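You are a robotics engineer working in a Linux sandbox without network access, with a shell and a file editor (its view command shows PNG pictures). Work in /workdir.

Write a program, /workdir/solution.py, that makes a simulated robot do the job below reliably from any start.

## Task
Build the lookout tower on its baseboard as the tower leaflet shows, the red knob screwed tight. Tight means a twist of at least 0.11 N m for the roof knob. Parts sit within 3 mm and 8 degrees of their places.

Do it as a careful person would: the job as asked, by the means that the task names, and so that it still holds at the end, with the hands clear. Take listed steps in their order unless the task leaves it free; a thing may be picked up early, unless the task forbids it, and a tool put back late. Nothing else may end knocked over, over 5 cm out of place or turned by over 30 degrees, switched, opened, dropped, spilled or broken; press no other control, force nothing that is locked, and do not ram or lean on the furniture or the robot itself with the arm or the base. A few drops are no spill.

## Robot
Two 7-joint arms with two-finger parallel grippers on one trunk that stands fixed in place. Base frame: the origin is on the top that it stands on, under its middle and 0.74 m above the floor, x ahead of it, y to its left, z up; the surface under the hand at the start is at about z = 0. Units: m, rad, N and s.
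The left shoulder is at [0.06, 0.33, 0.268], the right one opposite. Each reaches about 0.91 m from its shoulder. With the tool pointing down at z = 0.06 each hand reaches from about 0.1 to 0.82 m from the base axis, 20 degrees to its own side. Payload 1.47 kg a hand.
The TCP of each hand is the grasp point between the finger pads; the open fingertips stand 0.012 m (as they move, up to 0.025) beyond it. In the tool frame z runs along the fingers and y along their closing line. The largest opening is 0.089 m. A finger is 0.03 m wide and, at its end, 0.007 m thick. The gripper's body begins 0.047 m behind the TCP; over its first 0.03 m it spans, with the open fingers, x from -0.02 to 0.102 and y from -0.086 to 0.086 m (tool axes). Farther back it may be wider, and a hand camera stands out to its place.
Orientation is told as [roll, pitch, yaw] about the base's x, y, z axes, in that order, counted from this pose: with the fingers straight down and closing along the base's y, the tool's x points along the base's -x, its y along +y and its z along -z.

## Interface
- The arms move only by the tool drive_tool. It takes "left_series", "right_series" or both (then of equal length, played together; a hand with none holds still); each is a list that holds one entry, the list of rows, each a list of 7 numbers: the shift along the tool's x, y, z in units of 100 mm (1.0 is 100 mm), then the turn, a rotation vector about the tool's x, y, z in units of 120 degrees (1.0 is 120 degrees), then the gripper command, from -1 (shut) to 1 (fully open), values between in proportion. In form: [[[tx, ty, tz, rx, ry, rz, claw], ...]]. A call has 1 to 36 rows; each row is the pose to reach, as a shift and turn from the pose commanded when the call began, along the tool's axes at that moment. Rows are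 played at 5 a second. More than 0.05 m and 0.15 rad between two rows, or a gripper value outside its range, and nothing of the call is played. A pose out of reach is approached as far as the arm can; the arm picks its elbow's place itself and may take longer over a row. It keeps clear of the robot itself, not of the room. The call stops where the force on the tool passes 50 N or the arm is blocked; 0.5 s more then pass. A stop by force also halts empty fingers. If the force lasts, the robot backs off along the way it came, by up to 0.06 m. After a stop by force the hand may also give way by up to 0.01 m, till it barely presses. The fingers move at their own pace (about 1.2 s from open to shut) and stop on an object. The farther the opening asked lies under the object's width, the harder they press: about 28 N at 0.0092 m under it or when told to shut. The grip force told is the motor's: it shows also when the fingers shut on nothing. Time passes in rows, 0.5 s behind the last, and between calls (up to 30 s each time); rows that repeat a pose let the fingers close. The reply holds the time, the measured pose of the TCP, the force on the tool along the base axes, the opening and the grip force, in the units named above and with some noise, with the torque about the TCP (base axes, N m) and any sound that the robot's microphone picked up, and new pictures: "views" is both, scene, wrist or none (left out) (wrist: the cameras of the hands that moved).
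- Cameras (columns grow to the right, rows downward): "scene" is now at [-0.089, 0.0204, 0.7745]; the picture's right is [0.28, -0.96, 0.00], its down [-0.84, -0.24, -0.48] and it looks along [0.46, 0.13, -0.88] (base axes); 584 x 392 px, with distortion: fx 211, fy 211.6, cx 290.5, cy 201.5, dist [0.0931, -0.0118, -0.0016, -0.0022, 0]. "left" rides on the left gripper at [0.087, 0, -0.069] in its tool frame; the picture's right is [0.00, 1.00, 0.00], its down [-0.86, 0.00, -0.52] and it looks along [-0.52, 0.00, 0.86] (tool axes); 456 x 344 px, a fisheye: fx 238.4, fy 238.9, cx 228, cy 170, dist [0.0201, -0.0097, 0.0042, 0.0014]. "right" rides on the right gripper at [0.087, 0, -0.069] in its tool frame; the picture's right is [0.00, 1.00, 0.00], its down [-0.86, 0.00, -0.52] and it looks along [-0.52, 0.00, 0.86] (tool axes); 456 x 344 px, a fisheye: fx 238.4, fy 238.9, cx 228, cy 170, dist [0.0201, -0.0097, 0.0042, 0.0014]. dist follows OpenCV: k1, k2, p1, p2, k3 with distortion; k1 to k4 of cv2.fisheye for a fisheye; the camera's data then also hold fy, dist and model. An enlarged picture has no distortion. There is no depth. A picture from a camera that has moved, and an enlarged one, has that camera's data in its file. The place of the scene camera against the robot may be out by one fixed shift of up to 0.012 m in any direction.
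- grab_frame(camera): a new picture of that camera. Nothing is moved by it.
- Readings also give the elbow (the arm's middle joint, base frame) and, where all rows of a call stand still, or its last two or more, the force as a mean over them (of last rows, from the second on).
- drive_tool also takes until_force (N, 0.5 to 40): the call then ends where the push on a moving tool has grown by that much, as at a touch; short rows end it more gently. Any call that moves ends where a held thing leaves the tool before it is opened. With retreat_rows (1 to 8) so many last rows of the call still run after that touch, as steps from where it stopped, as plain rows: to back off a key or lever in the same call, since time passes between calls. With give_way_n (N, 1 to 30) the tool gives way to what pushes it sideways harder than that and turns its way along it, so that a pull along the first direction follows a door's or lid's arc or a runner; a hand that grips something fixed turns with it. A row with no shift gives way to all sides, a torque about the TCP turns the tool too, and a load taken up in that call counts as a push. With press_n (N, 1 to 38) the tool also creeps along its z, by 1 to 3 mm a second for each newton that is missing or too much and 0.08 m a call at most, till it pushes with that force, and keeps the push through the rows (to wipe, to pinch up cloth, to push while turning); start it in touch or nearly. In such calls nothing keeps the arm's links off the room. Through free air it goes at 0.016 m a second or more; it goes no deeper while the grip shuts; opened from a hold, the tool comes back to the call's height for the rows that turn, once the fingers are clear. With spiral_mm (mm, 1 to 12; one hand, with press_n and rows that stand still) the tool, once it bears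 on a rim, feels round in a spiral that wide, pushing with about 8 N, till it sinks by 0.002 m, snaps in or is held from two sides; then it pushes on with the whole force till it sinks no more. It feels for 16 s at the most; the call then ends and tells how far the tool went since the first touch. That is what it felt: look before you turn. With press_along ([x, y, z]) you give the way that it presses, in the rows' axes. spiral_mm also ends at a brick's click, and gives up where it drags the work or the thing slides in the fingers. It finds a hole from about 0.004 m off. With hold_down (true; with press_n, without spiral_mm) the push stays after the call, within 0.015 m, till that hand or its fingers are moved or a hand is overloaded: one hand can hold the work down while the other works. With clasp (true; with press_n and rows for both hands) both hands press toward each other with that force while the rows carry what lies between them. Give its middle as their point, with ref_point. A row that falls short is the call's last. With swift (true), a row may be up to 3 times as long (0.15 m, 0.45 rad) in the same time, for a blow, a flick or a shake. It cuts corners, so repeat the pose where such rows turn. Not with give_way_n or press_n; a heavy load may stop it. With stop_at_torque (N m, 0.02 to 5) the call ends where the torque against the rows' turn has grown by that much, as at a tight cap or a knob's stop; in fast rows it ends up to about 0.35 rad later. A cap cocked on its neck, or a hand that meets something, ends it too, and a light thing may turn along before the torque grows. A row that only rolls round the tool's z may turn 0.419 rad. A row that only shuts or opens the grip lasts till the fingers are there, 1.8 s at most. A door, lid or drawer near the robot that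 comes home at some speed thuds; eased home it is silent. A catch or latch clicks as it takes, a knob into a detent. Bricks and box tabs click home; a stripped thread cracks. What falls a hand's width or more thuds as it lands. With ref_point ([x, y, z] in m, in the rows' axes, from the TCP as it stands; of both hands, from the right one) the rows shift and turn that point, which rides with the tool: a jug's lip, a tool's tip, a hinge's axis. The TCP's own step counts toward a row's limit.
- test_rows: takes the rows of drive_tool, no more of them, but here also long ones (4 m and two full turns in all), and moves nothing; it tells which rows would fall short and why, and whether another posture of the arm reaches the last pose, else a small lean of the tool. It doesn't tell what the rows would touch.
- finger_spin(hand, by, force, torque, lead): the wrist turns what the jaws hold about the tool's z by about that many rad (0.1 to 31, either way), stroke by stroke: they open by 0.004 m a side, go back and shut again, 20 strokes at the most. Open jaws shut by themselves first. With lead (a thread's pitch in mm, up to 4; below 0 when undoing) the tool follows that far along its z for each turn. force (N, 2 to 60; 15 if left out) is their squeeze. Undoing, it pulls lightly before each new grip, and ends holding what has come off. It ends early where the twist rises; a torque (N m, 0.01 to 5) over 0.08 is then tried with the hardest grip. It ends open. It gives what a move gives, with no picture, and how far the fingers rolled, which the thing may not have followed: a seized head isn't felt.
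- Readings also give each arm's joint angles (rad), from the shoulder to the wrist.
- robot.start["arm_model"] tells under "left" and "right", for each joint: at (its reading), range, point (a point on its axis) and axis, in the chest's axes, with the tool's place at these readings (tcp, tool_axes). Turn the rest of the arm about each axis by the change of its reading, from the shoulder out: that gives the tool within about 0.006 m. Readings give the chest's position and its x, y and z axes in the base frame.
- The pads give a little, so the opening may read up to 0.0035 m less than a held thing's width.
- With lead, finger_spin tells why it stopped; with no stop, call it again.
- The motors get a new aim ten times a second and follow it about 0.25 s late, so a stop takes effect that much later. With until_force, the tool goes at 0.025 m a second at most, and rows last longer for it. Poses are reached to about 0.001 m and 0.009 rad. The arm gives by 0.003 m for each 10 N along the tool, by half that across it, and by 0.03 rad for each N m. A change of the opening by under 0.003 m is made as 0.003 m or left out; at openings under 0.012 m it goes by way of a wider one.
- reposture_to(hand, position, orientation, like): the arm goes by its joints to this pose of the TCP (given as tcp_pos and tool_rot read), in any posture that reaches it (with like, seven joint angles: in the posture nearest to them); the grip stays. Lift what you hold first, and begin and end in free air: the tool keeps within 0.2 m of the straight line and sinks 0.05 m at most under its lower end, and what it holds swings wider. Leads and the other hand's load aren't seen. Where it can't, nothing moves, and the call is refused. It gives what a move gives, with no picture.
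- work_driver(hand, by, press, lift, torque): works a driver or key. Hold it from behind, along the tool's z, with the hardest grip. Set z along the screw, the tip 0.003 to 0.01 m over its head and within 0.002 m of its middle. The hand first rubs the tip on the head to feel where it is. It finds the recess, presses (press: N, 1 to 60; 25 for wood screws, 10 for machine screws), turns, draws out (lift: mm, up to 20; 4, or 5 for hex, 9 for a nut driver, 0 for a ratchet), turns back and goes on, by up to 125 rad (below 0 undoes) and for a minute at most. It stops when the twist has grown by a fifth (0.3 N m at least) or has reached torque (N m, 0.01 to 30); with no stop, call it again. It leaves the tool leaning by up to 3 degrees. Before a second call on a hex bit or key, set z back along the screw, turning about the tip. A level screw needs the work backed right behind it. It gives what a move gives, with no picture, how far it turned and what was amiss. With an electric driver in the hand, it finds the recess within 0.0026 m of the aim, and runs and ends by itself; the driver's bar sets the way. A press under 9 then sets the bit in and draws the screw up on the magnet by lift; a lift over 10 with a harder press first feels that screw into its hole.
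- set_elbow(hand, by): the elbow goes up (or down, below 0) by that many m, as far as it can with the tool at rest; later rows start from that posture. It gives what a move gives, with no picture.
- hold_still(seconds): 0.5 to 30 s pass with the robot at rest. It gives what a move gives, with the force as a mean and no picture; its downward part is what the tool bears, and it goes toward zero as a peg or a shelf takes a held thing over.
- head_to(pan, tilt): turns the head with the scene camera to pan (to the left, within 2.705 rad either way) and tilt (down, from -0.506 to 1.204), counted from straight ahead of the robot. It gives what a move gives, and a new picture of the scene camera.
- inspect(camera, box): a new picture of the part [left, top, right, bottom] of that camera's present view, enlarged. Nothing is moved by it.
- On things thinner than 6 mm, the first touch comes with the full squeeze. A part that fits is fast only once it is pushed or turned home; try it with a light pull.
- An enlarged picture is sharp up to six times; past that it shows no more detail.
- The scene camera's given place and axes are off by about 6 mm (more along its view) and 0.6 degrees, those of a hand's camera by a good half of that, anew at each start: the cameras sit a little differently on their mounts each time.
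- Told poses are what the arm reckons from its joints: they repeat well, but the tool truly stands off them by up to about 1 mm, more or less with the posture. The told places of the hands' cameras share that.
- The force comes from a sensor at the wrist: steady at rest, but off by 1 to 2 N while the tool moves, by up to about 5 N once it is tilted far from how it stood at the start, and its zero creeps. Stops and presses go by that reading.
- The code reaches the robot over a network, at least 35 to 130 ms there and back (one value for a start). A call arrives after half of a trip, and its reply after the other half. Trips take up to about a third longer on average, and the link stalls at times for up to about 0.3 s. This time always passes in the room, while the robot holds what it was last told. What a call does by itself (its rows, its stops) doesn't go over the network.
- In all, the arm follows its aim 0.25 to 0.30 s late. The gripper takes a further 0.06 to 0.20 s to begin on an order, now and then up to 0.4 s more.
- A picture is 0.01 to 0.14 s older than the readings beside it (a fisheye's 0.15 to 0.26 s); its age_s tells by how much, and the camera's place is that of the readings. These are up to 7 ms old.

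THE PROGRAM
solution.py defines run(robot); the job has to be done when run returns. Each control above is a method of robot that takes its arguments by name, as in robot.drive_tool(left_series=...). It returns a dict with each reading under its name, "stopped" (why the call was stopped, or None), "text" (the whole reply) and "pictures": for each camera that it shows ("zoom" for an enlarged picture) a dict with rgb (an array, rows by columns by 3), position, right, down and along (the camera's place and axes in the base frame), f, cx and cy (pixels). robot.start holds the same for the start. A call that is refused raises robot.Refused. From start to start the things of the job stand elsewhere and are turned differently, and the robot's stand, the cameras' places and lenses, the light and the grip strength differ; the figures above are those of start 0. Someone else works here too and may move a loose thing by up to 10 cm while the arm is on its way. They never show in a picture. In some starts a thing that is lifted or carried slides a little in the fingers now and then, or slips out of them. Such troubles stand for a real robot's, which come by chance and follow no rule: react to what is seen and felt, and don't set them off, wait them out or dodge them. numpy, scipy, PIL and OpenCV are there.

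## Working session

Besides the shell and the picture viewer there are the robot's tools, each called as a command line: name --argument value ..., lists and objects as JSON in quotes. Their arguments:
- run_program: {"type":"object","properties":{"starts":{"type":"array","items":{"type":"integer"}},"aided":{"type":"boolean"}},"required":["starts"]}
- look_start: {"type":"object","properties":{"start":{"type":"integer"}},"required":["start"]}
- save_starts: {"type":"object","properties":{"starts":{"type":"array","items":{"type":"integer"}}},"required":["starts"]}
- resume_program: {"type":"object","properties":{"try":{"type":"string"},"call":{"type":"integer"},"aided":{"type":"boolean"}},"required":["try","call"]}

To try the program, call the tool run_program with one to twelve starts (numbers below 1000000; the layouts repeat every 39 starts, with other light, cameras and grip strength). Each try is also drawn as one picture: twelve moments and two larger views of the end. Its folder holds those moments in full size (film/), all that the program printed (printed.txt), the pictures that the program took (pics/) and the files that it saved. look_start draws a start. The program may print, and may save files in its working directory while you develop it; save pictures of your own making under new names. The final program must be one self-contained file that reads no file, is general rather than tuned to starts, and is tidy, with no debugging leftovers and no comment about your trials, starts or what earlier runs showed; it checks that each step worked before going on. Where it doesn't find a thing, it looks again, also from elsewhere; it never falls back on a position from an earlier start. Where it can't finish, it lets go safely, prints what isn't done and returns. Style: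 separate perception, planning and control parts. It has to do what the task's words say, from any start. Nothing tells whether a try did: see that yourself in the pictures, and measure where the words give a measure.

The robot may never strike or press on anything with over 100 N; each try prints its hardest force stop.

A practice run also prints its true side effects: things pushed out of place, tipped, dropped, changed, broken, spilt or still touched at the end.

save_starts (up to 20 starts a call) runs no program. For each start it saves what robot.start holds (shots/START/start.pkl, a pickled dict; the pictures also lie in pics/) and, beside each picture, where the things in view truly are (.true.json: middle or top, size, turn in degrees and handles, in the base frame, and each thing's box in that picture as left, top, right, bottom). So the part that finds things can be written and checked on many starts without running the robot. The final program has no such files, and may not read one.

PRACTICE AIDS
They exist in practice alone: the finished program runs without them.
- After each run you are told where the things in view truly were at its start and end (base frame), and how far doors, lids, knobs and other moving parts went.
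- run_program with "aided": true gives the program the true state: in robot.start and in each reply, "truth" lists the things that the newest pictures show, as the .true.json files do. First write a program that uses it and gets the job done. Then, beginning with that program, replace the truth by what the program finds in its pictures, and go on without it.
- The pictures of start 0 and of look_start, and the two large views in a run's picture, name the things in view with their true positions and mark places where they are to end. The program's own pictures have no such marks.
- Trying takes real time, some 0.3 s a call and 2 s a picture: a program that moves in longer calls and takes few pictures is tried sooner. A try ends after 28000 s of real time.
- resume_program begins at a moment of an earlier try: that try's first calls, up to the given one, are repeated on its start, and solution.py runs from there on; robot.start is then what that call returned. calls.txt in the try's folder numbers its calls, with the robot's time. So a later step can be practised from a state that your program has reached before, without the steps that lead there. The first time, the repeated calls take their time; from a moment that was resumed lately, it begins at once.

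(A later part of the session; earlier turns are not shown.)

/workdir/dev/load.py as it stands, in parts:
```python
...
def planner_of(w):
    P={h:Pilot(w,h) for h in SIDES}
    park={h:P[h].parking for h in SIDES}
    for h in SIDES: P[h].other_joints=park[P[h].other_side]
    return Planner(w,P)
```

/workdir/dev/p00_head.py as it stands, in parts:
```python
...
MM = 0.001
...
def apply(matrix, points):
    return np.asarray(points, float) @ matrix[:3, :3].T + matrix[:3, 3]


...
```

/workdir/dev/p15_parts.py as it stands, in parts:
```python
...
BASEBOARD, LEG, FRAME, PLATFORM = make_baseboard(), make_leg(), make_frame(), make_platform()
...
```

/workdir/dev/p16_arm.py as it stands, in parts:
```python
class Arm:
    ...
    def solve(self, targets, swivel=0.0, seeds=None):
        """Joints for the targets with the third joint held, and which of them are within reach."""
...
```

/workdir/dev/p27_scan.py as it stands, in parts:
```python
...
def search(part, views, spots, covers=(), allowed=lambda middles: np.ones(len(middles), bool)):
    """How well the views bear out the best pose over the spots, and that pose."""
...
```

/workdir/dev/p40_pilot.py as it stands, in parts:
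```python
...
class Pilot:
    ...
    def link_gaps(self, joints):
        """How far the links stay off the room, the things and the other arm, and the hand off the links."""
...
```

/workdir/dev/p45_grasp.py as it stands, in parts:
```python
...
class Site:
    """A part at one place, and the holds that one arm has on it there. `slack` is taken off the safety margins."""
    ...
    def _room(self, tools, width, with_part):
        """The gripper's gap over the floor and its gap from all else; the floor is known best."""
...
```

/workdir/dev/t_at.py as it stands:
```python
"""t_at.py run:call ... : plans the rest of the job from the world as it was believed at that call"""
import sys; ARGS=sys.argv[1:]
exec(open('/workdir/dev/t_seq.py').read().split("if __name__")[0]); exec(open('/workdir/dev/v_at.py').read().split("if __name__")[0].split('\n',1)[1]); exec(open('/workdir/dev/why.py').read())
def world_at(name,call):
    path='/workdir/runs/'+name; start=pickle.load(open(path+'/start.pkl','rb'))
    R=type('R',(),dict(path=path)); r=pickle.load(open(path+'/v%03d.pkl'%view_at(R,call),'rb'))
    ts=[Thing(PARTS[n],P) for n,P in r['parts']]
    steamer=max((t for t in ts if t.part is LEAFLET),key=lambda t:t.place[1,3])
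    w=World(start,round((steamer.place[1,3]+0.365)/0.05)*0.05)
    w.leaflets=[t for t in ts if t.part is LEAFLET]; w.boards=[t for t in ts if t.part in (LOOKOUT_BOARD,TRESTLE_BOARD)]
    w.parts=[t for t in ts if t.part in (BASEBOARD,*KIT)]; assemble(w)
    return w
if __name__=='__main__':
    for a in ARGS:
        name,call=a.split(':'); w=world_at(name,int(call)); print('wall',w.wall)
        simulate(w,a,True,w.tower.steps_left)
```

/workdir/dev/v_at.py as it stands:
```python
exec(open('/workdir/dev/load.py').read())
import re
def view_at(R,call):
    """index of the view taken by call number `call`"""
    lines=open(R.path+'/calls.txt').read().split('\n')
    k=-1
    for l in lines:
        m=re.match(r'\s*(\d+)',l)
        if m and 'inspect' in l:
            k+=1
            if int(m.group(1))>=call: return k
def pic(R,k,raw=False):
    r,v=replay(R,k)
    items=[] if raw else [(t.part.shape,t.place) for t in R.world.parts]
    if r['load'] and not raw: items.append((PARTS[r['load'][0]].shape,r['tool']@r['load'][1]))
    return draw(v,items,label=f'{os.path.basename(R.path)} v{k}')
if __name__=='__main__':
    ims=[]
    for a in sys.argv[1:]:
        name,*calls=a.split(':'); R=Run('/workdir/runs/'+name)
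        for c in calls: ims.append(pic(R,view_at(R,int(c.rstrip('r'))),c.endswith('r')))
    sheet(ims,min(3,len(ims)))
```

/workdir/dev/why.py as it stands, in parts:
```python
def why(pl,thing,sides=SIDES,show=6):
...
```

```bash
cd /workdir; cat dev/p15_parts.py dev/p16_arm.py dev/p17_world.py
```

```text
QUADRANTS = ((-1, -1), (1, -1), (1, 1), (-1, 1))
LEG_SPREAD = 36
TOWER_AXIS = 15
BOARD_TOP = 21.5
LEG_SHOULDER = 48
LEG_TOP = 105
DECK = 12
ROOM_HEIGHT = 44
ROOF_HEIGHT = 36
SCREW_TOP = 104.5
PARTS_BOARD_TOP = 9
MAX_OPENING = 0.089
CAMERA_IN_TOOL = np.array([0.087, 0.0, -0.069])


def fingertip(width):
    """How far the fingertips stand beyond the TCP; the fingers swing forward as they shut."""
    return np.sqrt(0.055 ** 2 - (width / 2 - 0.009) ** 2) - 0.030


def finger_knee(width):
    """Where the finger's linkage stands out farthest, sideways and along the tool, in mm."""
    return np.interp(width, [0.014, 0.04, 0.089], [51, 61, 79]), np.interp(width, [0.014, 0.04, 0.089], [-44, -51, -70])


@functools.lru_cache(maxsize=None)
def gripper_balls(width_mm):
    """Centres and radii of balls that fill the gripper at that opening, in the tool's frame."""
    half, tip = width_mm / 2, fingertip(width_mm * MM) / MM
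    knee = np.array([0, *finger_knee(width_mm * MM)])
    root = np.array([0, half + 10, tip - 45])
    finger = [(x, half + 3.5, tip - back, 3.5) for x in (-11.5, -4, 4, 11.5) for back in (3.5, 10, 17, 24, 31, 38)]
    finger += [(x, half + y, tip - 0.5, 0.5) for x in (-14.5, -7, 0, 7, 14.5) for y in (0.5, 6.5)]
    finger += [(x, half + 9.5, tip - back, 5) for x in (-7, 0, 7) for back in (12, 20, 28, 36)]
    finger += [(*(root + (knee - root) * share), 10) for share in (0, 0.25, 0.5, 0.75, 1)]
    finger += [(x, half + 6, tip - 48, 7) for x in (-9, 9)] + [(0, (knee[1] + 50) / 2, (knee[2] - 85) / 2, 11)]
    body = [(x, y, -53, 6) for x in (-14, 0, 14) for y in (-39, -26, -13, 0, 13, 26, 39)]
    body += [(0, y, -74, 27) for y in (-27, 0, 27)] + [(0, y, -102, 32) for y in (-22, 22)]
    body += [(0, y, -135, 38) for y in (-15, 15)] + [(88, 0, -80, 21), (58, 0, -102, 12), (0, -44, -166, 12), (0, 44, -166, 12)]
    body += [(-54, y, z, 4.5) for y in (-13, 0, 13) for z in (-87, -103, -119)] + [(-41, 0, -103, 16)]
    balls = np.array(finger + [(x, -y, z, r) for x, y, z, r in finger] + body) * MM
    return balls[:, :3], balls[:, 3]


@functools.lru_cache(maxsize=None)
def gripper_shape(width_mm):
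    """What of the gripper its own camera can see."""
    half, tip = width_mm / 2, fingertip(width_mm * MM) / MM
    knee_y, knee_z = finger_knee(width_mm * MM)
    shape = Shape().block((27, 55), -90, -45, edges='')
    for side in (-1, 1):
        shape.block((15.5, 3.5), tip - 45, tip, (0, side * (half + 3.5)), edges='')
        shape.block((13, 7), tip - 50, tip - 7, (0, side * (half + 7.5)), edges='')
        shape.rod((0, side * (half + 12), tip - 48), (0, side * knee_y, knee_z), 17, edges='')
        shape.rod((0, side * (half + 8), tip - 50), (0, side * 20, -76), 16, edges='')
    return shape


class Grasp:
    """The tool's pose in a part's frame, and the opening at which the pads touch."""

    def __init__(self, centre, width, lean=0.0, depth=18.0, aside=0.0, swing=0.0, cost=0.0, fits=False, roll=0.0):
        axes = turn(EZ * np.radians(swing)) @ turn(EX * np.radians(roll)) @ turn(EY * np.radians(lean)) @ TOOL_DOWN
        self.width = width * MM
        self.centre = np.asarray(centre, float) * MM
        self.tool = pose(self.centre + axes @ [-aside * MM, 0, depth * MM - fingertip(self.width)], axes)
        self.cost = cost
        self.fits = fits

    def as_held(self, in_tool):
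        """The same grasp with the part at that pose in the tool's frame."""
        grasp = copy.copy(self)
        grasp.tool = inverse(in_tool)
        return grasp


class Part:
    """A kind of part: its shape, its colour, how often it repeats about its axis, how to hold it.

    Grasps with `fits` are good for putting the part on the tower; the others only for turning it over.
    `stages` are the tilts in degrees at which it may be put down on the way to standing upright, the best first.
    It is looked for at the tilts `rests`, then at the tilts `leans`, then at the pairs of tilt and twist `twists`.
    """

    def __init__(self, name, shape, colour, symmetry, grasps=(), stages=(0,), rests=(0,), leans=(), twists=()):
        self.name, self.shape, self.colour, self.symmetry = name, shape, colour, symmetry
        self.grasps, self.stages = sorted(grasps, key=lambda grasp: grasp.cost), stages
        self.round = symmetry == 0
        self.stances = [[(tilt, 0) for tilt in rests], [(tilt, 0) for tilt in leans], list(twists)]
        if shape.radius < 0.03:
            self.stances = [sum(self.stances, [])]

    def attitudes(self, stance, tolerance):
        """Rotations all round in one stance, so close that the nearest puts no point farther off than tolerance."""
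        tilted = turn(EX * np.radians(stance[0])) @ turn(EZ * np.radians(stance[1]))
        reach = np.linalg.norm(((self.shape.corners - self.shape.middle) @ tilted.T)[:, :2], axis=1).max()
        period = 2 * np.pi if stance[0] % 180 else 2 * np.pi / (self.symmetry or 1e9)
        return np.array([turn(EZ * yaw) @ tilted for yaw in np.arange(0, period, min(2 * tolerance / reach, 0.26))])

    def mismatch(self, a, b):
        """How far the part's points lie apart between two poses, whichever like side is turned where."""
        if self.round:
            ends = self.shape.bounds * EZ
            return float(np.linalg.norm(apply(a, ends) - apply(b, ends), axis=1).max())
        corners = self.shape.corners
        return float(min(np.linalg.norm(apply(a @ same, corners) - apply(b, corners), axis=1).max() for same in self.turns))

    @property
    def turns(self):
        count = self.symmetry or 24
        return np.array([yawed((0, 0, 0), 2 * np.pi * k / count) for k in range(count)])

    def resting(self, spot, yaw, tilt):
        """Its pose with its middle over spot and its lowest point at spot's height."""
        axes = turn(EZ * yaw) @ turn(EX * np.radians(tilt))
        middle = axes @ self.shape.middle
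        return pose(np.asarray(spot) - [middle[0], middle[1], (self.shape.corners @ axes.T)[:, 2].min()], axes)


def make_baseboard():
    shape = Shape().block((74.45, 84.42), 0, 19.5, edges='high').block((74, 84), 19.5, BOARD_TOP - 0.8, top_half=(72, 82), edges='')
    for a, b in QUADRANTS:
        x, y = a * LEG_SPREAD, TOWER_AXIS + b * LEG_SPREAD
        shape.rod((x, y, BOARD_TOP), (x, y, 34.5), 3.85, edges='high side')
    for x in (-13, 13):
        shape.rod((x, -52.9, BOARD_TOP), (x, -52.9, 30.5), 3.7, edges='high side')
    return Part('baseboard', shape, 'grey', 1)


def make_leg():
    shape = Shape(2.5).rod((0, 0, 0), (0, 0, LEG_SHOULDER), 10)
    shape.rod((0, 0, LEG_SHOULDER), (0, 0, 104), 7, edges='side').rod((0, 0, 104), (0, 0, LEG_TOP), 7, 6.3, edges='high')
    shape.rod((0, 0, LEG_TOP), (0, 0, 113.5), 4, edges='high side').rod((0, 0, 113.5), (0, 0, 115), 4, 2.5, edges='')
    grasps = [Grasp((0, 0, 80), 14, lean, cost=cost, fits=True) for lean, cost in ((0, 0), (-15, 0.4), (15, 0.5), (-30, 1), (30, 1.4))]
    grasps += [Grasp((0, 0, 80), 14, lean, depth) for lean in (45, 60, 75, 90, -45) for depth in (3, 6, 14)]
    grasps += [Grasp((0, 0, 30), 20, lean, depth, cost=0.3) for lean in (60, 75, 90, 105, -75, -90) for depth in (4, 7)]
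    return Part('leg', shape, 'brown', 0, grasps, (0, 90), (0, 90), (*range(8, 90, 8), 98))


def make_frame():
    shape = Shape()
    for k in range(4):
        shape.add(Shape().block((49, 12), 0, 10, (0, 37), edges=''), yawed((0, 0, 0), k * np.pi / 2))
    for half in (49, 25):
        low, high = Shape.rectangle((half, half), 0), Shape.rectangle((half, half), 10)
        shape.outline(low).outline(high)
    for a, b in QUADRANTS:
        shape.circle((a * LEG_SPREAD, b * LEG_SPREAD, 10), 7.6)
    grasps = [Grasp((0, 37, 5), 24, 0, depth, swing=swing, cost=cost, fits=True)
              for swing in (0, 180) for depth, cost in ((3.5, 0), (2.5, 0.3))]
    grasps += [Grasp((0, 37, 5), 24, lean, 3.5, swing=swing, cost=0.5) for swing in (0, 180) for lean in (-30, 30)]
    grasps += [Grasp((0, 40, 5), 10, 0, 8, swing=swing, cost=0.5, roll=roll) for swing, roll in ((0, -90), (180, 90))]
    return Part('brace frame', shape, 'rust', 4, grasps, (0, 25, 50), (0,), range(8, 90, 8))


def make_platform():
    shape = Shape().block((55, 55), 0, DECK).block((5.76, 5.76), DECK, 91.5)
    shape.rod((0, 0, 91.5), (0, 0, 101), 4.6, edges='side').rod((0, 0, 101), (0, 0, SCREW_TOP), 4.6, 3.05, edges='high side')
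    for a, b in QUADRANTS:
        shape.circle((a * LEG_SPREAD, b * LEG_SPREAD, DECK), 4.55)
    grasps = [Grasp((0, 0, 60), 11.5, lean, cost=abs(lean) / 30, fits=True) for lean in (0, 15, 30, -15)]
    grasps += [Grasp((0, 0, height), 11.5, lean, depth, cost=height / 200)
               for height in (62, 78) for lean in (45, 60, 75, 90, 105, 116, -45, -60, -75) for depth in (5, 12)]
    return Part('platform', shape, 'orange', 4, grasps, (0, 30, 116), (0, 116), (5, 10, 16, 22, 30, 110, 122))


def make_room():
    shape = Shape().block((28, 28), 0, ROOM_HEIGHT)
    shape.outline(Shape.rectangle((6.45, 6.45), ROOM_HEIGHT)).outline(Shape.rectangle((6.45, 6.45), 0))
    for k, side in itertools.product(range(4), (-1, 1)):
        window = np.array([[28, side * y, z] for y, z in ((3.3, 22), (20.8, 22), (20.8, 37), (3.3, 37))])
        shape.outline(window @ turn(EZ * k * np.pi / 2).T)
    grasps = [Grasp((0, 0, 36), 56, 0, 7, fits=True)]
    grasps += [Grasp((0, 0, 30), 56, lean, 10, cost=lean / 30, fits=True) for lean in (30, 45)]
    grasps += [Grasp((0, 0, 22), 56, lean, 4) for lean in (45, 60, 75, 105, 120, 135, -30, -120, -150)]
    return Part('lookout room', shape, 'grey', 4, grasps, (0, 25, 90), (0, 90, 180), (12, 24, 78, 102, 168))


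def make_roof():
    shape = Shape().block((42, 42), 0, 4, edges='low high').block((42, 42), 4, 22.2, top_half=(14, 14), edges='side')
    shape.block((14, 14), 22.2, ROOF_HEIGHT).outline(Shape.rectangle((6.33, 6.33), ROOF_HEIGHT))
    grasps = [Grasp((0, 0, 30), 28, 0, 6.5, fits=True), Grasp((0, 0, 31), 28, 15, 3.5, cost=0.7, fits=True)]
    for lean, x in ((30, 7), (45, 3), (45, -3), (60, -7)):
        cos, sin = np.cos(np.radians(lean)), np.sin(np.radians(lean))
        grasps += [Grasp((0, 0, 30), 28, sign * lean, 6.8 * cos - x * sin, sign * (x * cos + 6.8 * sin - 15), cost=1.0) for sign in (1, -1)]
    grasps += [Grasp((x, 0, 2), 84, lean, 7, cost=0.5) for x in (-20, 0, 20) for lean in range(-165, 181, 15) if abs(lean) > 40]
    return Part('roof', shape, 'green', 4, grasps, (0, 30, 55, 131), (0, 131, 180), (10, 20, 30, 45, 60, 120, 145, 165))


def make_knob():
    shape = Shape(1.5).turned(((0, 10), (15, 10), (19, 13), (27, 13), (33, 6)))
    shape.circle((0, 0, 0), 10).circle((0, 0, 0), 4.9).circle((0, 0, 33), 6)
    grasps = [Grasp((0, 0, 23), 26, 0, 13, fits=True)]
    grasps += [Grasp((0, 0, 23), 26, lean, depth, aside, cost=(9 - depth) / 8 + abs(aside) / 30)
               for lean in (0, 15, 30, 40, 50, 60, 70, 80, 90, 105, 120, 135, 150, 165, 180, -30, -80, -105, -120, -135, -165)
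               for depth in (9, 7.5, 6, 4.5) for aside in (-6, -3, 0, 3, 6)]
    for roll, width, y, z in ((35, 34.3, 1.5, 13.5), (60, 36.6, -2, 16.5), (90, 33, 0, 16.5)):
        grasps += [Grasp((0, sign * y, z), width, lean, 7.5, aside, cost=1.5 + abs(aside) / 20, roll=sign * roll)
                   for sign in (-1, 1) for lean in range(0, 360 if roll < 90 else 1, 20) for aside in (0, -7, 7)]
    return Part('knob', shape, 'red', 0, grasps, (0, 81, 110, 135), (0, 81, 180), (20, 40, 60, 100, 120, 140, 160))


def make_ladder():
    shape = Shape().block((24.9, 9), 0, 15.9)
    for x in (-17, 17):
        shape.block((2.9, 4.6), 15.9, 135.5, (x, 0), edges='high side')
    for z in np.arange(6) * 18.95 + 32.7:
        shape.rod((-14.1, 0, z), (14.1, 0, z), 2.45, edges='side')
    grasps = [Grasp((0, 0, height), 40, lean, depth, aside, 90, cost, True) for lean, height, depth, aside, cost in (
        (0, 122, 10, -7, 0.3), (15, 130, 10, 0, 0.1), (-15, 130, 10, 0, 0.1), (30, 128, 9, 0, 0.0), (-30, 128, 9, 0, 0.2),
        (45, 127, 8, 0, 0.1), (60, 125, 7, 0, 0.3), (75, 100, 4.5, 0, 0.4), (90, 100, 8, 0, 0.5))]
    grasps += [Grasp((0, 0, height), 40, lean, depth, aside, 90, (12 - depth) / 20 + abs(aside) / 40 + (height < 90) / 5)
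               for lean in range(-90, 91, 15) for height in (105, 70)
               for depth, aside in ((12, 0), (6, 0), (4, 0), (3, 10), (3, -10))]
    grasps += [Grasp((0, 0, 8), 50, lean, 3, swing=90, cost=0.6) for lean in (60, 75, 90, 105, -75, -90)]
    grasps += [Grasp((17, 0, height), 9, lean, 9, cost=0.6) for lean in (0, 30, 45, 60, 75, 90, -30, -45, -60) for height in (110, 75)]
    return Part('ladder', shape, 'pine', 2, grasps, (0, 92), (0, 92), (*range(6, 90, 6), 98),
                itertools.product((8, 16, 24, 34, 46, 60, 75, 92), range(30, 180, 30)))


def make_boards():
    plain = Shape(8).block((130, 140), 0, PARTS_BOARD_TOP, edges='high')
    trestle = Shape(8).add(plain, np.eye(4))
    for x in (-75, -25):
        trestle.block((4, 60), PARTS_BOARD_TOP, 17, (x, 50), edges='')
    for x, y, top in [(x, -90, 24) for x in (-93, -31, 31, 93)] + [(x, 45.5, 20) for x in (65, 91)]:
        trestle.rod((x, y, PARTS_BOARD_TOP), (x, y, top), 4, edges='')
    return Part('lookout board', plain, 'wood', 2), Part('trestle board', trestle, 'wood', 1)


def make_leaflet():
    shape = Shape(8).block((96.5, 210), 0, 265, top_half=(2, 210), edges='')
    shape.outline(np.array([[-96.5, -210, 1], [-96.5, 210, 1], [-2, 210, 265], [-2, -210, 265]]))
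    return Part('leaflet', shape, 'grey', 1)


BASEBOARD, LEG, FRAME, PLATFORM = make_baseboard(), make_leg(), make_frame(), make_platform()
ROOM, ROOF, KNOB, LADDER = make_room(), make_roof(), make_knob(), make_ladder()
LOOKOUT_BOARD, TRESTLE_BOARD = make_boards()
LEAFLET = make_leaflet()
KIT = (FRAME, PLATFORM, ROOF, ROOM, LEG, LEG, LEG, LEG, KNOB, LADDER)



class Arm:
    """Kinematics of one arm, for many postures at once."""

    REST = np.array([0.0, -0.4, 0.0, 2.2, 0.0, 1.25, 0.0])
    LIMIT_MARGIN = np.array([0.3, 0.3, 0.3, 0.12, 0.3, 0.3, 0.22])

    def __init__(self, model, chest):
        self.readings = np.array(model['at'])
        self.low, self.high = np.array(model['range']).T
        self.points = apply(chest, model['point'])
        self.axes = unit(np.array(model['axis']) @ chest[:3, :3].T)
        axes = Rotation.from_matrix(np.array(model['tool_axes']).T).as_matrix()
        self.tool = chest @ pose(model['tcp'], axes)
        self.shoulder = self.points[0]
        self.crosses = np.array([np.cross(np.eye(3), axis) for axis in self.axes])

    def forward(self, joints):
        """Tool poses, joint points and joint axes."""
        change = np.atleast_2d(joints) - self.readings
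        count = len(change)
        rotation, shift = np.tile(np.eye(3), (count, 1, 1)), np.zeros((count, 3))
        points, axes = np.zeros((count, 7, 3)), np.zeros((count, 7, 3))
        for k, cross in enumerate(self.crosses):
            points[:, k] = rotation @ self.points[k] + shift
            axes[:, k] = rotation @ self.axes[k]
            angle = change[:, k, None, None]
            rotation = rotation @ (np.eye(3) + np.sin(angle) * cross + (1 - np.cos(angle)) * (cross @ cross))
            shift = points[:, k] - rotation @ self.points[k]
        tools = np.tile(np.eye(4), (count, 1, 1))
        tools[:, :3, :3] = rotation @ self.tool[:3, :3]
        tools[:, :3, 3] = rotation @ self.tool[:3, 3] + shift
        return tools, points, axes

    def seeds(self, targets, swivel):
        joints = np.tile(self.REST, (len(targets), 1))
        joints[:, 2] = swivel
        tools, _, _ = self.forward(joints)
        bearings = [np.arctan2(*(t[:, :3, 3] - 0.25 * t[:, :3, 2] - self.shoulder)[:, 1::-1].T)
                    for t in (targets, tools)]
        joints[:, 0] = wrap(bearings[0] - bearings[1]) * np.sign(self.axes[0, 2])
        return joints

    def solve(self, targets, swivel=0.0, seeds=None):
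        """Joints for the targets with the third joint held, and which of them are within reach."""
        targets = np.asarray(targets).reshape(-1, 4, 4)
        joints = self.seeds(targets, swivel) if seeds is None else np.tile(seeds, (len(targets), 1)).astype(float)
        moving = [0, 1, 3, 4, 5]
        for _ in range(40):
            tools, points, axes = self.forward(joints)
            miss = np.hstack([targets[:, :3, 3] - tools[:, :3, 3],
                              0.3 * np.cross(tools[:, :3, 2], targets[:, :3, 2])])
            if np.abs(miss).max() < 2e-5:
                break
            sideways = axes - np.einsum('nkj,nj->nk', axes, tools[:, :3, 2])[..., None] * tools[:, None, :3, 2]
            rates = np.concatenate([np.cross(axes, tools[:, None, :3, 3] - points), 0.3 * sideways], 2)[:, moving]
            step = np.linalg.solve(rates @ rates.transpose(0, 2, 1) + 2e-4 * np.eye(5), rates @ miss[..., None])[..., 0]
            joints[:, moving] += step / np.maximum(np.abs(step).max(1, keepdims=True) / 0.35, 1)
        now, wanted = tools[:, :3, 0], targets[:, :3, 0]
        roll = np.arctan2(np.einsum('nj,nj->n', np.cross(now, wanted), axes[:, 6]), np.einsum('nj,nj->n', now, wanted))
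        joints[:, 6] = wrap(joints[:, 6] + roll) if seeds is None else joints[:, 6] + roll
        reached = (np.abs(miss).max(1) < 5e-4) & (np.einsum('nj,nj->n', tools[:, :3, 2], targets[:, :3, 2]) > 0)
        reached &= np.all((joints > self.low + self.LIMIT_MARGIN) & (joints < self.high - self.LIMIT_MARGIN), 1)
        return joints, reached

    def balls(self, joints):
        """Centres of balls along the links from the upper arm to the wrist, and their radii."""
        tools, points, axes = self.forward(joints)
        wrist, forearm = points[:, 4], axes[:, 4]
        bend = wrist + forearm * np.einsum('nj,nj->n', points[:, 3] - wrist, forearm)[:, None]
        flange = tools[:, :3, 3] - 0.16 * tools[:, :3, 2]
        knuckle = tools[:, :3, 3] - 0.25 * tools[:, :3, 2]
        centres = [(points[:, 1] + points[:, 2]) / 2, points[:, 2], points[:, 3], bend,
                   0.7 * bend + 0.3 * wrist, 0.45 * bend + 0.55 * wrist, 0.2 * bend + 0.8 * wrist,
                   wrist, knuckle, (knuckle + flange) / 2, flange]
        return np.stack(centres, 1), np.array([90, 80, 110, 85, 65, 60, 65, 75, 60, 48, 45]) * MM

    def strain(self, joints):
        """A cost for postures near the joints' ends, with a straight or a twisted wrist, or stretched out."""
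        room = np.minimum(joints - self.low, self.high - joints) - self.LIMIT_MARGIN
        return (2 * np.maximum(0.25 - room, 0).sum(1) + 2 * np.maximum(0.5 - np.abs(joints[:, 5]), 0)
                + 0.3 * np.maximum(np.abs(joints[:, 4]) - 1.2, 0) + 2 * np.maximum(0.8 - joints[:, 3], 0))

    @staticmethod
    def travel(a, b):
        return np.linalg.norm((np.asarray(b) - a) * [1, 1, 1, 1, 0.6, 0.6, 0.35], axis=-1)


SIDES = ('left', 'right')
FAR = 0.06
AIR = 0.022


class Thing:
    """A part, board or leaflet, and where it is believed to be."""

    def __init__(self, part, place, margin=0.0):
        self.part, self.place, self.margin = part, place, margin
        self.examined = False

    @property
    def middle(self):
        return apply(self.place, self.part.shape.middle)

    @property
    def cover(self):
        return self.part.shape, self.place, self.margin + 1.0 * MM

    def gaps(self, centres, radii):
        """How far each ball stays off this thing, up to FAR."""
        local = apply(inverse(self.place), centres)
        low, high = self.part.shape.bounds
        distances = np.linalg.norm(np.maximum(np.maximum(low - local, local - high), 0), axis=-1)
        near = distances - radii - self.margin < FAR
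        if near.any():
            from_solids = self.part.shape.distance(local[near])
            distances[near] = np.where(distances[near] > 0, np.maximum(from_solids, distances[near]), from_solids)
        return np.minimum(distances - radii - self.margin, FAR)


class World:
    """The room, the things on the table and the two arms."""

    TABLE_WIDTH = 1.2
    BACK_WALL = 0.70
    TALLEST = 0.16

    def __init__(self, start, wall):
        chest = pose(start['chest position'], np.array(start['chest axes']).T)
        self.arms = {side: Arm(start['arm_model'][side], chest) for side in SIDES}
        self.wall, self.wall_doubt = wall, 0.03
        self.leaflets = [Thing(LEAFLET, pose((0.575, self.wall - back, 0)), 0.012) for back in (0.37, 0.78)]
        self.boards, self.parts = [], []
        self.tower = self.held = None
        self.places_in_doubt = []

    @property
    def table_edge(self):
        """The y at which the table ends on the right, under the rim of a higher bench."""
        return self.wall - self.TABLE_WIDTH

    @property
    def things(self):
        return self.leaflets + self.boards + self.parts

    @property
    def loose(self):
        return [thing for thing in self.parts if thing not in self.tower.things]

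    @property
    def missing(self):
        known = collections.Counter(thing.part for thing in [*self.parts, self.held] if thing)
        return list((collections.Counter(KIT) - known).elements())

    def lift(self, thing):
        self.parts.remove(thing)
        self.held = thing

    def set_down(self, place):
        self.held.place, self.held.examined = place, False
        self.parts.append(self.held)
        self.held = None

    def lose_held(self, point):
        self.places_in_doubt.append(point)
        self.held, self.tower.in_doubt = None, True

    def forget(self, thing):
        """Gives up the belief in where a part is; it has to be looked for again."""
        self.parts.remove(thing)
        self.places_in_doubt.append(thing.middle)

    def level_at(self, points):
        """The height of the table, board or baseboard under these points."""
        points = np.asarray(points, float) * [1, 1, 0]
        level = np.zeros(points.shape[:-1])
        tops = [(board, PARTS_BOARD_TOP) for board in self.boards] + ([(self.tower.baseboard, BOARD_TOP)] if self.tower else [])
        for board, top in tops:
            inside = board.part.shape.distance(apply(inverse(board.place), points.reshape(-1, 3)) + EZ * 4 * MM) < 0
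            level[inside.reshape(level.shape)] = top * MM
        return level

    def floor_gaps(self, centres, radii):
        """How far each ball stays off the table and the boards."""
        gaps = np.minimum(centres[..., 2] - radii, FAR)
        for board in self.boards:
            gaps = np.minimum(gaps, board.gaps(centres, radii))
        return gaps

    def room_gaps(self, centres, radii):
        """How far each ball stays off the walls, the bench and the head's pole."""
        x, y, z = np.moveaxis(centres, -1, 0)
        bench = [np.maximum(y - self.table_edge - self.wall_doubt - rim, z - top) for rim, top in ((0.035, 0.145), (0.015, 0.22))]
        pole = np.hypot(x, y) - np.interp(z, [0.3, 0.4], [0.065, 0.08])
        return np.minimum.reduce([self.wall - self.wall_doubt - y, self.BACK_WALL - x, *bench, pole]) - radii

    def column_gaps(self, centres, radii, sides=SIDES):
        """How far each ball stays off the arms' columns and shoulders, with the room that the robot itself keeps there."""
        gaps = np.full(centres.shape[:-1], FAR)
        for side in sides:
            shoulder = self.arms[side].shoulder
            column = np.maximum(np.linalg.norm(centres[..., :2] - shoulder[:2], axis=-1) - 0.079, centres[..., 2] - shoulder[2])
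            gaps = np.minimum(gaps, np.minimum(column, np.linalg.norm(centres - shoulder, axis=-1) - 0.095) - radii)
        return gaps

    def thing_gaps(self, centres, radii, skip=()):
        gaps = np.full(centres.shape[:-1], FAR)
        for thing in self.leaflets + self.parts:
            if thing not in skip:
                gaps = np.minimum(gaps, thing.gaps(centres, radii))
        return gaps

    def covers(self, point, skip=()):
        """The things that may hide something near the point."""
        return [thing.cover for thing in self.leaflets + self.parts
                if thing not in skip and thing.part is not BASEBOARD
                and np.linalg.norm(thing.middle - point) < thing.part.shape.radius + 0.25]

    def blocked_share(self, eye, target, aim=None, skip=()):
        """How much of the thing aimed at, or else of the target, is hidden from eye."""
        points = target[None] if aim is None else apply(aim.place, aim.part.shape.skin[::8])
        hidden = (self.column_gaps(eye + np.linspace(0, 1, 12)[:, None] * (target - eye), 0.0) < -0.013).any() | np.zeros(len(points), bool)
        for shape, place, _ in self.covers(target, [aim, *skip]) if aim else ():
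            hidden |= shape.hides(apply(inverse(place), eye), apply(inverse(place), points))
        return hidden.mean()

    def gaps(self, centres, radii, skip=()):
        """How far each row of balls stays off the floor, the room, the arms' columns and the things."""
        return np.stack([self.floor_gaps(centres, radii), self.room_gaps(centres, radii),
                         self.column_gaps(centres, radii), self.thing_gaps(centres, radii, skip)], -1).min(-2)


def links_shape(arm, joints):
    """The column and the first links of an arm, as far as they stand in a camera's way."""
    stations = np.vstack([arm.shoulder * [1, 1, 0], arm.shoulder, arm.balls(joints)[0][0, [1, 3, 7]]]) / MM
    shape = Shape()
    for a, b, radius in zip(stations, stations[1:], (66, 70, 70, 50)):
        shape.rod(a, b + 40 * unit(b - a), radius, edges='')
    return shape
```

```bash
cd /workdir; cat > dev/t28.py <<'E'
import sys; sys.argv=sys.argv[:1]
exec(open('/workdir/dev/t_at.py').read().split("if __name__=='__main__':\n    for a in ARGS")[0])
np.set_printoptions(precision=3,suppress=True,linewidth=200)
w=world_at('023_start28',280); print(w.wall); pl=planner_of(w)
leg=[t for t in w.loose if t.part is LEG][0]; print(leg.place, apply(leg.place,[0,0,0.115]))
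why(pl,leg)
A=w.arms['left']; print(A.low,A.high,A.points)
P=pl.pilots['left']
S=Site(P,leg,leg.place)
for g in LEG.grasps:
    tools=S.places@g.tool; c=np.flatnonzero(tools[:,2,2]<0.1)
    fl,ar=S._room(tools[c],g.width,False); ok=(fl>0.8*MM)&(ar>2*MM)
    for t in tools[c[ok]]:
        for sw in P.SWIVELS:
            j,re=A.solve(t,sw)
            if re[0]: print(g.centre[2],t[:3,3],t[:3,2],t[:3,0],sw,j[0],P.link_gaps(j)[0]); break
E
python3 dev/t28.py | head -60; python3 dev/v_at.py 023_start28:101:104:107:203r:206r:209
```

```text
0.7000000000000001
[[ 0.986  0.023  0.165  0.055]
 [ 0.165  0.011 -0.986  0.506]
 [-0.025  1.     0.007  0.01 ]
 [ 0.     0.     0.     1.   ]] [0.074 0.393 0.011]
left {'floor': 20, 'around': 10, 'reach': 2}
right {'floor': 20, 'around': 10, 'reach': 2}
   (np.float64(5.5), np.float64(6.3), np.float64(8.4), 20, [0.0, -0.01, -1.0], [0.99, 0.16, -0.0])
   (np.float64(2.5), np.float64(3.3), np.float64(8.4), 20, [0.0, -0.01, -1.0], [0.99, 0.16, -0.0])
   (np.float64(-2.1), np.float64(-1.3), np.float64(2.6), 20, [-0.2, -0.3, -0.93], [-0.95, -0.16, 0.26])
   (np.float64(-4.9), np.float64(-4.1), np.float64(1.5), 20, [-0.2, -0.3, -0.93], [-0.95, -0.16, 0.26])
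   (np.float64(-5.1), np.float64(-4.3), np.float64(11.3), 20, [-0.7, -0.12, -0.71], [-0.7, -0.11, 0.71])
   (np.float64(-5.2), np.float64(-4.4), np.float64(3.6), 20, [-0.52, 0.17, -0.84], [0.85, 0.14, -0.5])
[-3.054 -2.025 -3.054 -0.052 -3.054 -1.658 -3.054] [3.054 2.059 3.054 3.159 3.054 3.107 3.054] [[ 0.06   0.33   0.268]
 [ 0.06   0.33   0.268]
 [-0.012  0.17   0.502]
 [ 0.011  0.205  0.534]
 [ 0.184  0.509  0.503]
 [ 0.184  0.509  0.503]
 [ 0.221  0.576  0.406]]
```

View /tmp/m.png

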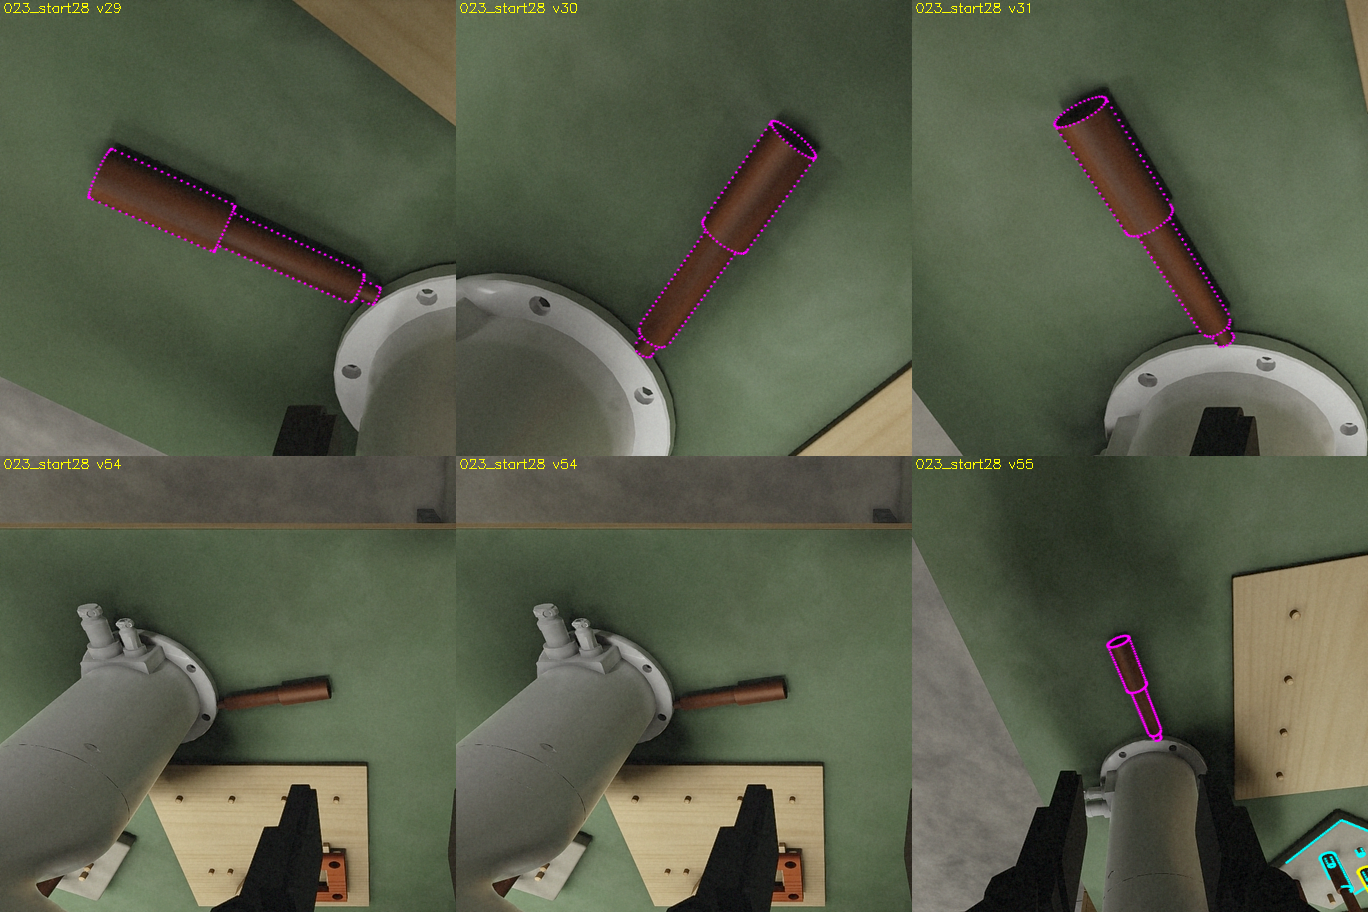

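```bash
cd /workdir; cat dev/t_rand.py; python3 - <<'E'
import glob,re
n=0
for p in sorted(glob.glob('/workdir/runs/0[12]*_start*')):
    try: L=open(p+'/log.txt').read().split('\n')
    except: continue
    n+=1
    for i,l in enumerate(L):
        if 'slipped out' in l and 'TROUBLE' in l:
            part=l.split('the ')[1].replace(' slipped out of ','').strip()
            prev=[x for x in L[max(0,i-4):i] if x.startswith('    .')]
            m=re.search(r' (\w{5}) ([lr]) n=(\d+) .*p=\[([^\]]*)\]',prev[-1]) if prev else None
            nxt=[x for x in L[i:i+400] if ' find '+part in x and 'False' not in x][:2]
            print(p.split('/')[-1],part,m and (m.group(1),m.group(4)),[re.sub(r'np.float64|array|\s','',x.split(part)[1])[:44] for x in nxt])
print(n)
E
```

```text
exec(open('/workdir/dev/t_seq.py').read().split("if __name__")[0]); exec(open('/workdir/dev/why.py').read())
rng=np.random.default_rng(int(sys.argv[1]))
STABLE={LEG:(0,90),FRAME:(0,),PLATFORM:(0,116),ROOM:(0,90,180),ROOF:(0,131,180),KNOB:(81,81,135,0,180),LADDER:(0,92)}
want=sys.argv[2].split(',')
for n in range(int(sys.argv[3])):
    path=SURVEYS[rng.integers(len(SURVEYS))]; w=world_of(path)
    step=[s for s in STEPS if s.label.replace(' ','').startswith(want[n%len(want)])][-1]
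    for st in STEPS[:STEPS.index(step)]:
        t=[t for t in w.loose if t.part is st.part][0]; t.place=w.tower.seat(st); w.tower.built[st]=t
    t=[t for t in w.loose if t.part is step.part][0]; home=t.middle
    tilt=rng.choice(STABLE[t.part][(t.part in (ROOF,ROOM,PLATFORM,LEG) and len(sys.argv)>4):])
    while True:
        spot=home+heading(rng.uniform(0,7))*0.12*rng.uniform()**.5; spot[2]=w.level_at(spot)
        P=t.part.resting(spot,rng.uniform(0,7),tilt); sk=apply(P,t.part.shape.skin)
        if w.gaps(sk[None],0.0,[t])[0,1:].min()>0.001 and np.ptp(w.level_at(sk))==0: break
    t.place=P
    simulate(w,f"{path.split('start')[1]} {step.label} {t.middle[:2].round(2)} edge {w.table_edge:.2f} t{tilt} z{P[:2,2].round(1)}",True,[step])
    if step not in w.tower.built: why(planner_of(w),t,show=0)
013_start20 roof ('drive', '0.4411, -0.1386, 0.224') []
013_start8 lookout room ('drive', '0.3948, -0.2799, 0.1974') []
016_start20 brace frame ('drive', '0.2252, 0.0179, 0.1515') []
016_start20 ladder ('drive', '0.2829, 0.3748, 0.2203') []
019_start30 leg ('drive', '0.1864, 0.3416, 0.3873') ['0.79(([0.1621,0.333,0.0094]),(0.338066218364']
019_start33 leg ('drive', '0.2471, 0.5656, 0.276') ['0.87(([0.248,0.5654,0.0096]),(0.046901224139', '0.86(([0.3309,0.3821,0.0095]),(0.04700119197']
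019_start33 leg ('repos', '0.3229, 0.3434, 0.2821') ['0.86(([0.3309,0.3821,0.0095]),(0.04700119197']
019_start33 ladder ('repos', '0.3808, 0.2282, 0.3471') ['0.61(([0.402,0.2218,0.2526]),(73.60987819973', '0.5(([0.3452,0.2723,0.012]),(92.489588902714']
019_start37 ladder ('repos', '0.3807, -0.2007, 0.1368') ['0.25(([0.2978,0.0722,0.1623]),(4.24861474585', '0.72(([0.4836,-0.2321,0.0188]),(92.308957673']
022_start19 leg ('repos', '0.2641, 0.2255, 0.2859') ['0.14(([0.3012,0.1821,0.0216]),(39.3157300966', '0.74(([0.3006,0.2633,0.0107]),(79.1067939939']
022_start22 leg ('repos', '0.2995, 0.4255, 0.2885') ['0.07(([0.5275,0.1994,0.0075]),(57.6453396281', '0.78(([0.2639,0.4525,0.0088]),(0.24870236224']
022_start22 lookout room ('drive', '0.186, -0.3676, 0.1324') ['0.61(([0.3052,0.0272,0.026]),(14.86503628322', '0.85(([0.184,-0.3752,0.0099]),(0.45973704971']
022_start22 ladder ('drive', '0.4042, 0.2408, 0.3145') ['0.3(([0.2869,-0.0276,0.2595]),(26.5782901094', '0.76(([0.4019,0.2379,0.0079]),(0.27813306744']
022_start30 ladder ('drive', '0.2271, 0.1916, 0.2555') ['0.38(([0.1667,-0.0696,0.2589]),(59.181561623', '0.77(([0.2204,0.1876,0.009]),(0.251568788659']
022_start30 ladder ('drive', '0.2264, 0.1916, 0.2402') ['0.41(([0.2094,-0.0244,0.2619]),(64.329554074', '0.75(([0.2205,0.1883,0.0094]),(0.45426766506']
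022_start32 lookout room ('drive', '0.3127, -0.3673, 0.1398') ['0.59(([0.3273,-0.0007,0.0157]),(5.9537600797', '0.78(([0.3134,-0.3742,0.009]),(0.47750129228']
022_start32 lookout room ('repos', '0.3797, -0.1389, 0.3045') ['0.46(([0.2601,0.0883,0.0801]),(159.751396835', '0.65(([0.3851,0.011,0.0693]),(165.6554118067']
022_start32 roof ('drive', '0.3002, -0.2739, 0.1408') ['0.78(([0.3004,-0.2841,0.0088]),(0.1206561787']
022_start4 brace frame ('drive', '0.3804, 0.4682, 0.0733') ['0.88(([0.3434,0.4618,0.0173]),(0.10066816363']
022_start6 leg ('repos', '0.2714, 0.2247, 0.2924') ['0.29(([0.1873,0.058,0.1607]),(68.51985914208', '0.82(([0.2395,0.2831,0.0093]),(0.16958778279']
023_start15 leg ('drive', '0.2094, 0.2527, 0.1895') ['0.72(([0.2166,0.254,0.0179]),(80.97870629086']
023_start23 leg ('drive', '0.2491, 0.5484, 0.1705') ['0.86(([0.2492,0.549,0.0093]),(0.077507431094', '0.11(([0.3746,0.2497,0.0593]),(40.3170962989']
023_start23 leg ('repos', '0.3103, 0.298, 0.2837') ['0.11(([0.3746,0.2497,0.0593]),(40.3170962989', '0.17(([0.3298,0.31,0.0016]),(52.024035029237']
023_start23 leg ('repos', '0.2866, 0.5113, 0.2772') ['0.91(([0.2654,0.5327,0.0094]),(0.11087642058']
023_start23 ladder ('drive', '0.4651, 0.4563, 0.2358') ['0.35(([0.3059,0.1118,0.2577]),(5.41081172149', '0.75(([0.4733,0.4583,0.0091]),(0.07543695568']
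023_start27 leg ('repos', '0.2873, 0.3783, 0.2883') ['0.52(([0.2659,0.3895,0.0141]),(86.4991510665', '0.64(([0.2653,0.3894,0.0392]),(98.6675612074']
023_start27 leg ('drive', '0.3392, 0.3612, 0.084') ['0.56(([0.2758,0.4029,0.019]),(95.60084195802', '0.54(([0.2735,0.3998,0.0234]),(89.7777272891']
023_start28 leg ('drive', '0.2058, 0.5046, 0.2107') ['0.62(([0.0557,0.5052,0.0106]),(89.8325060530']
59
```

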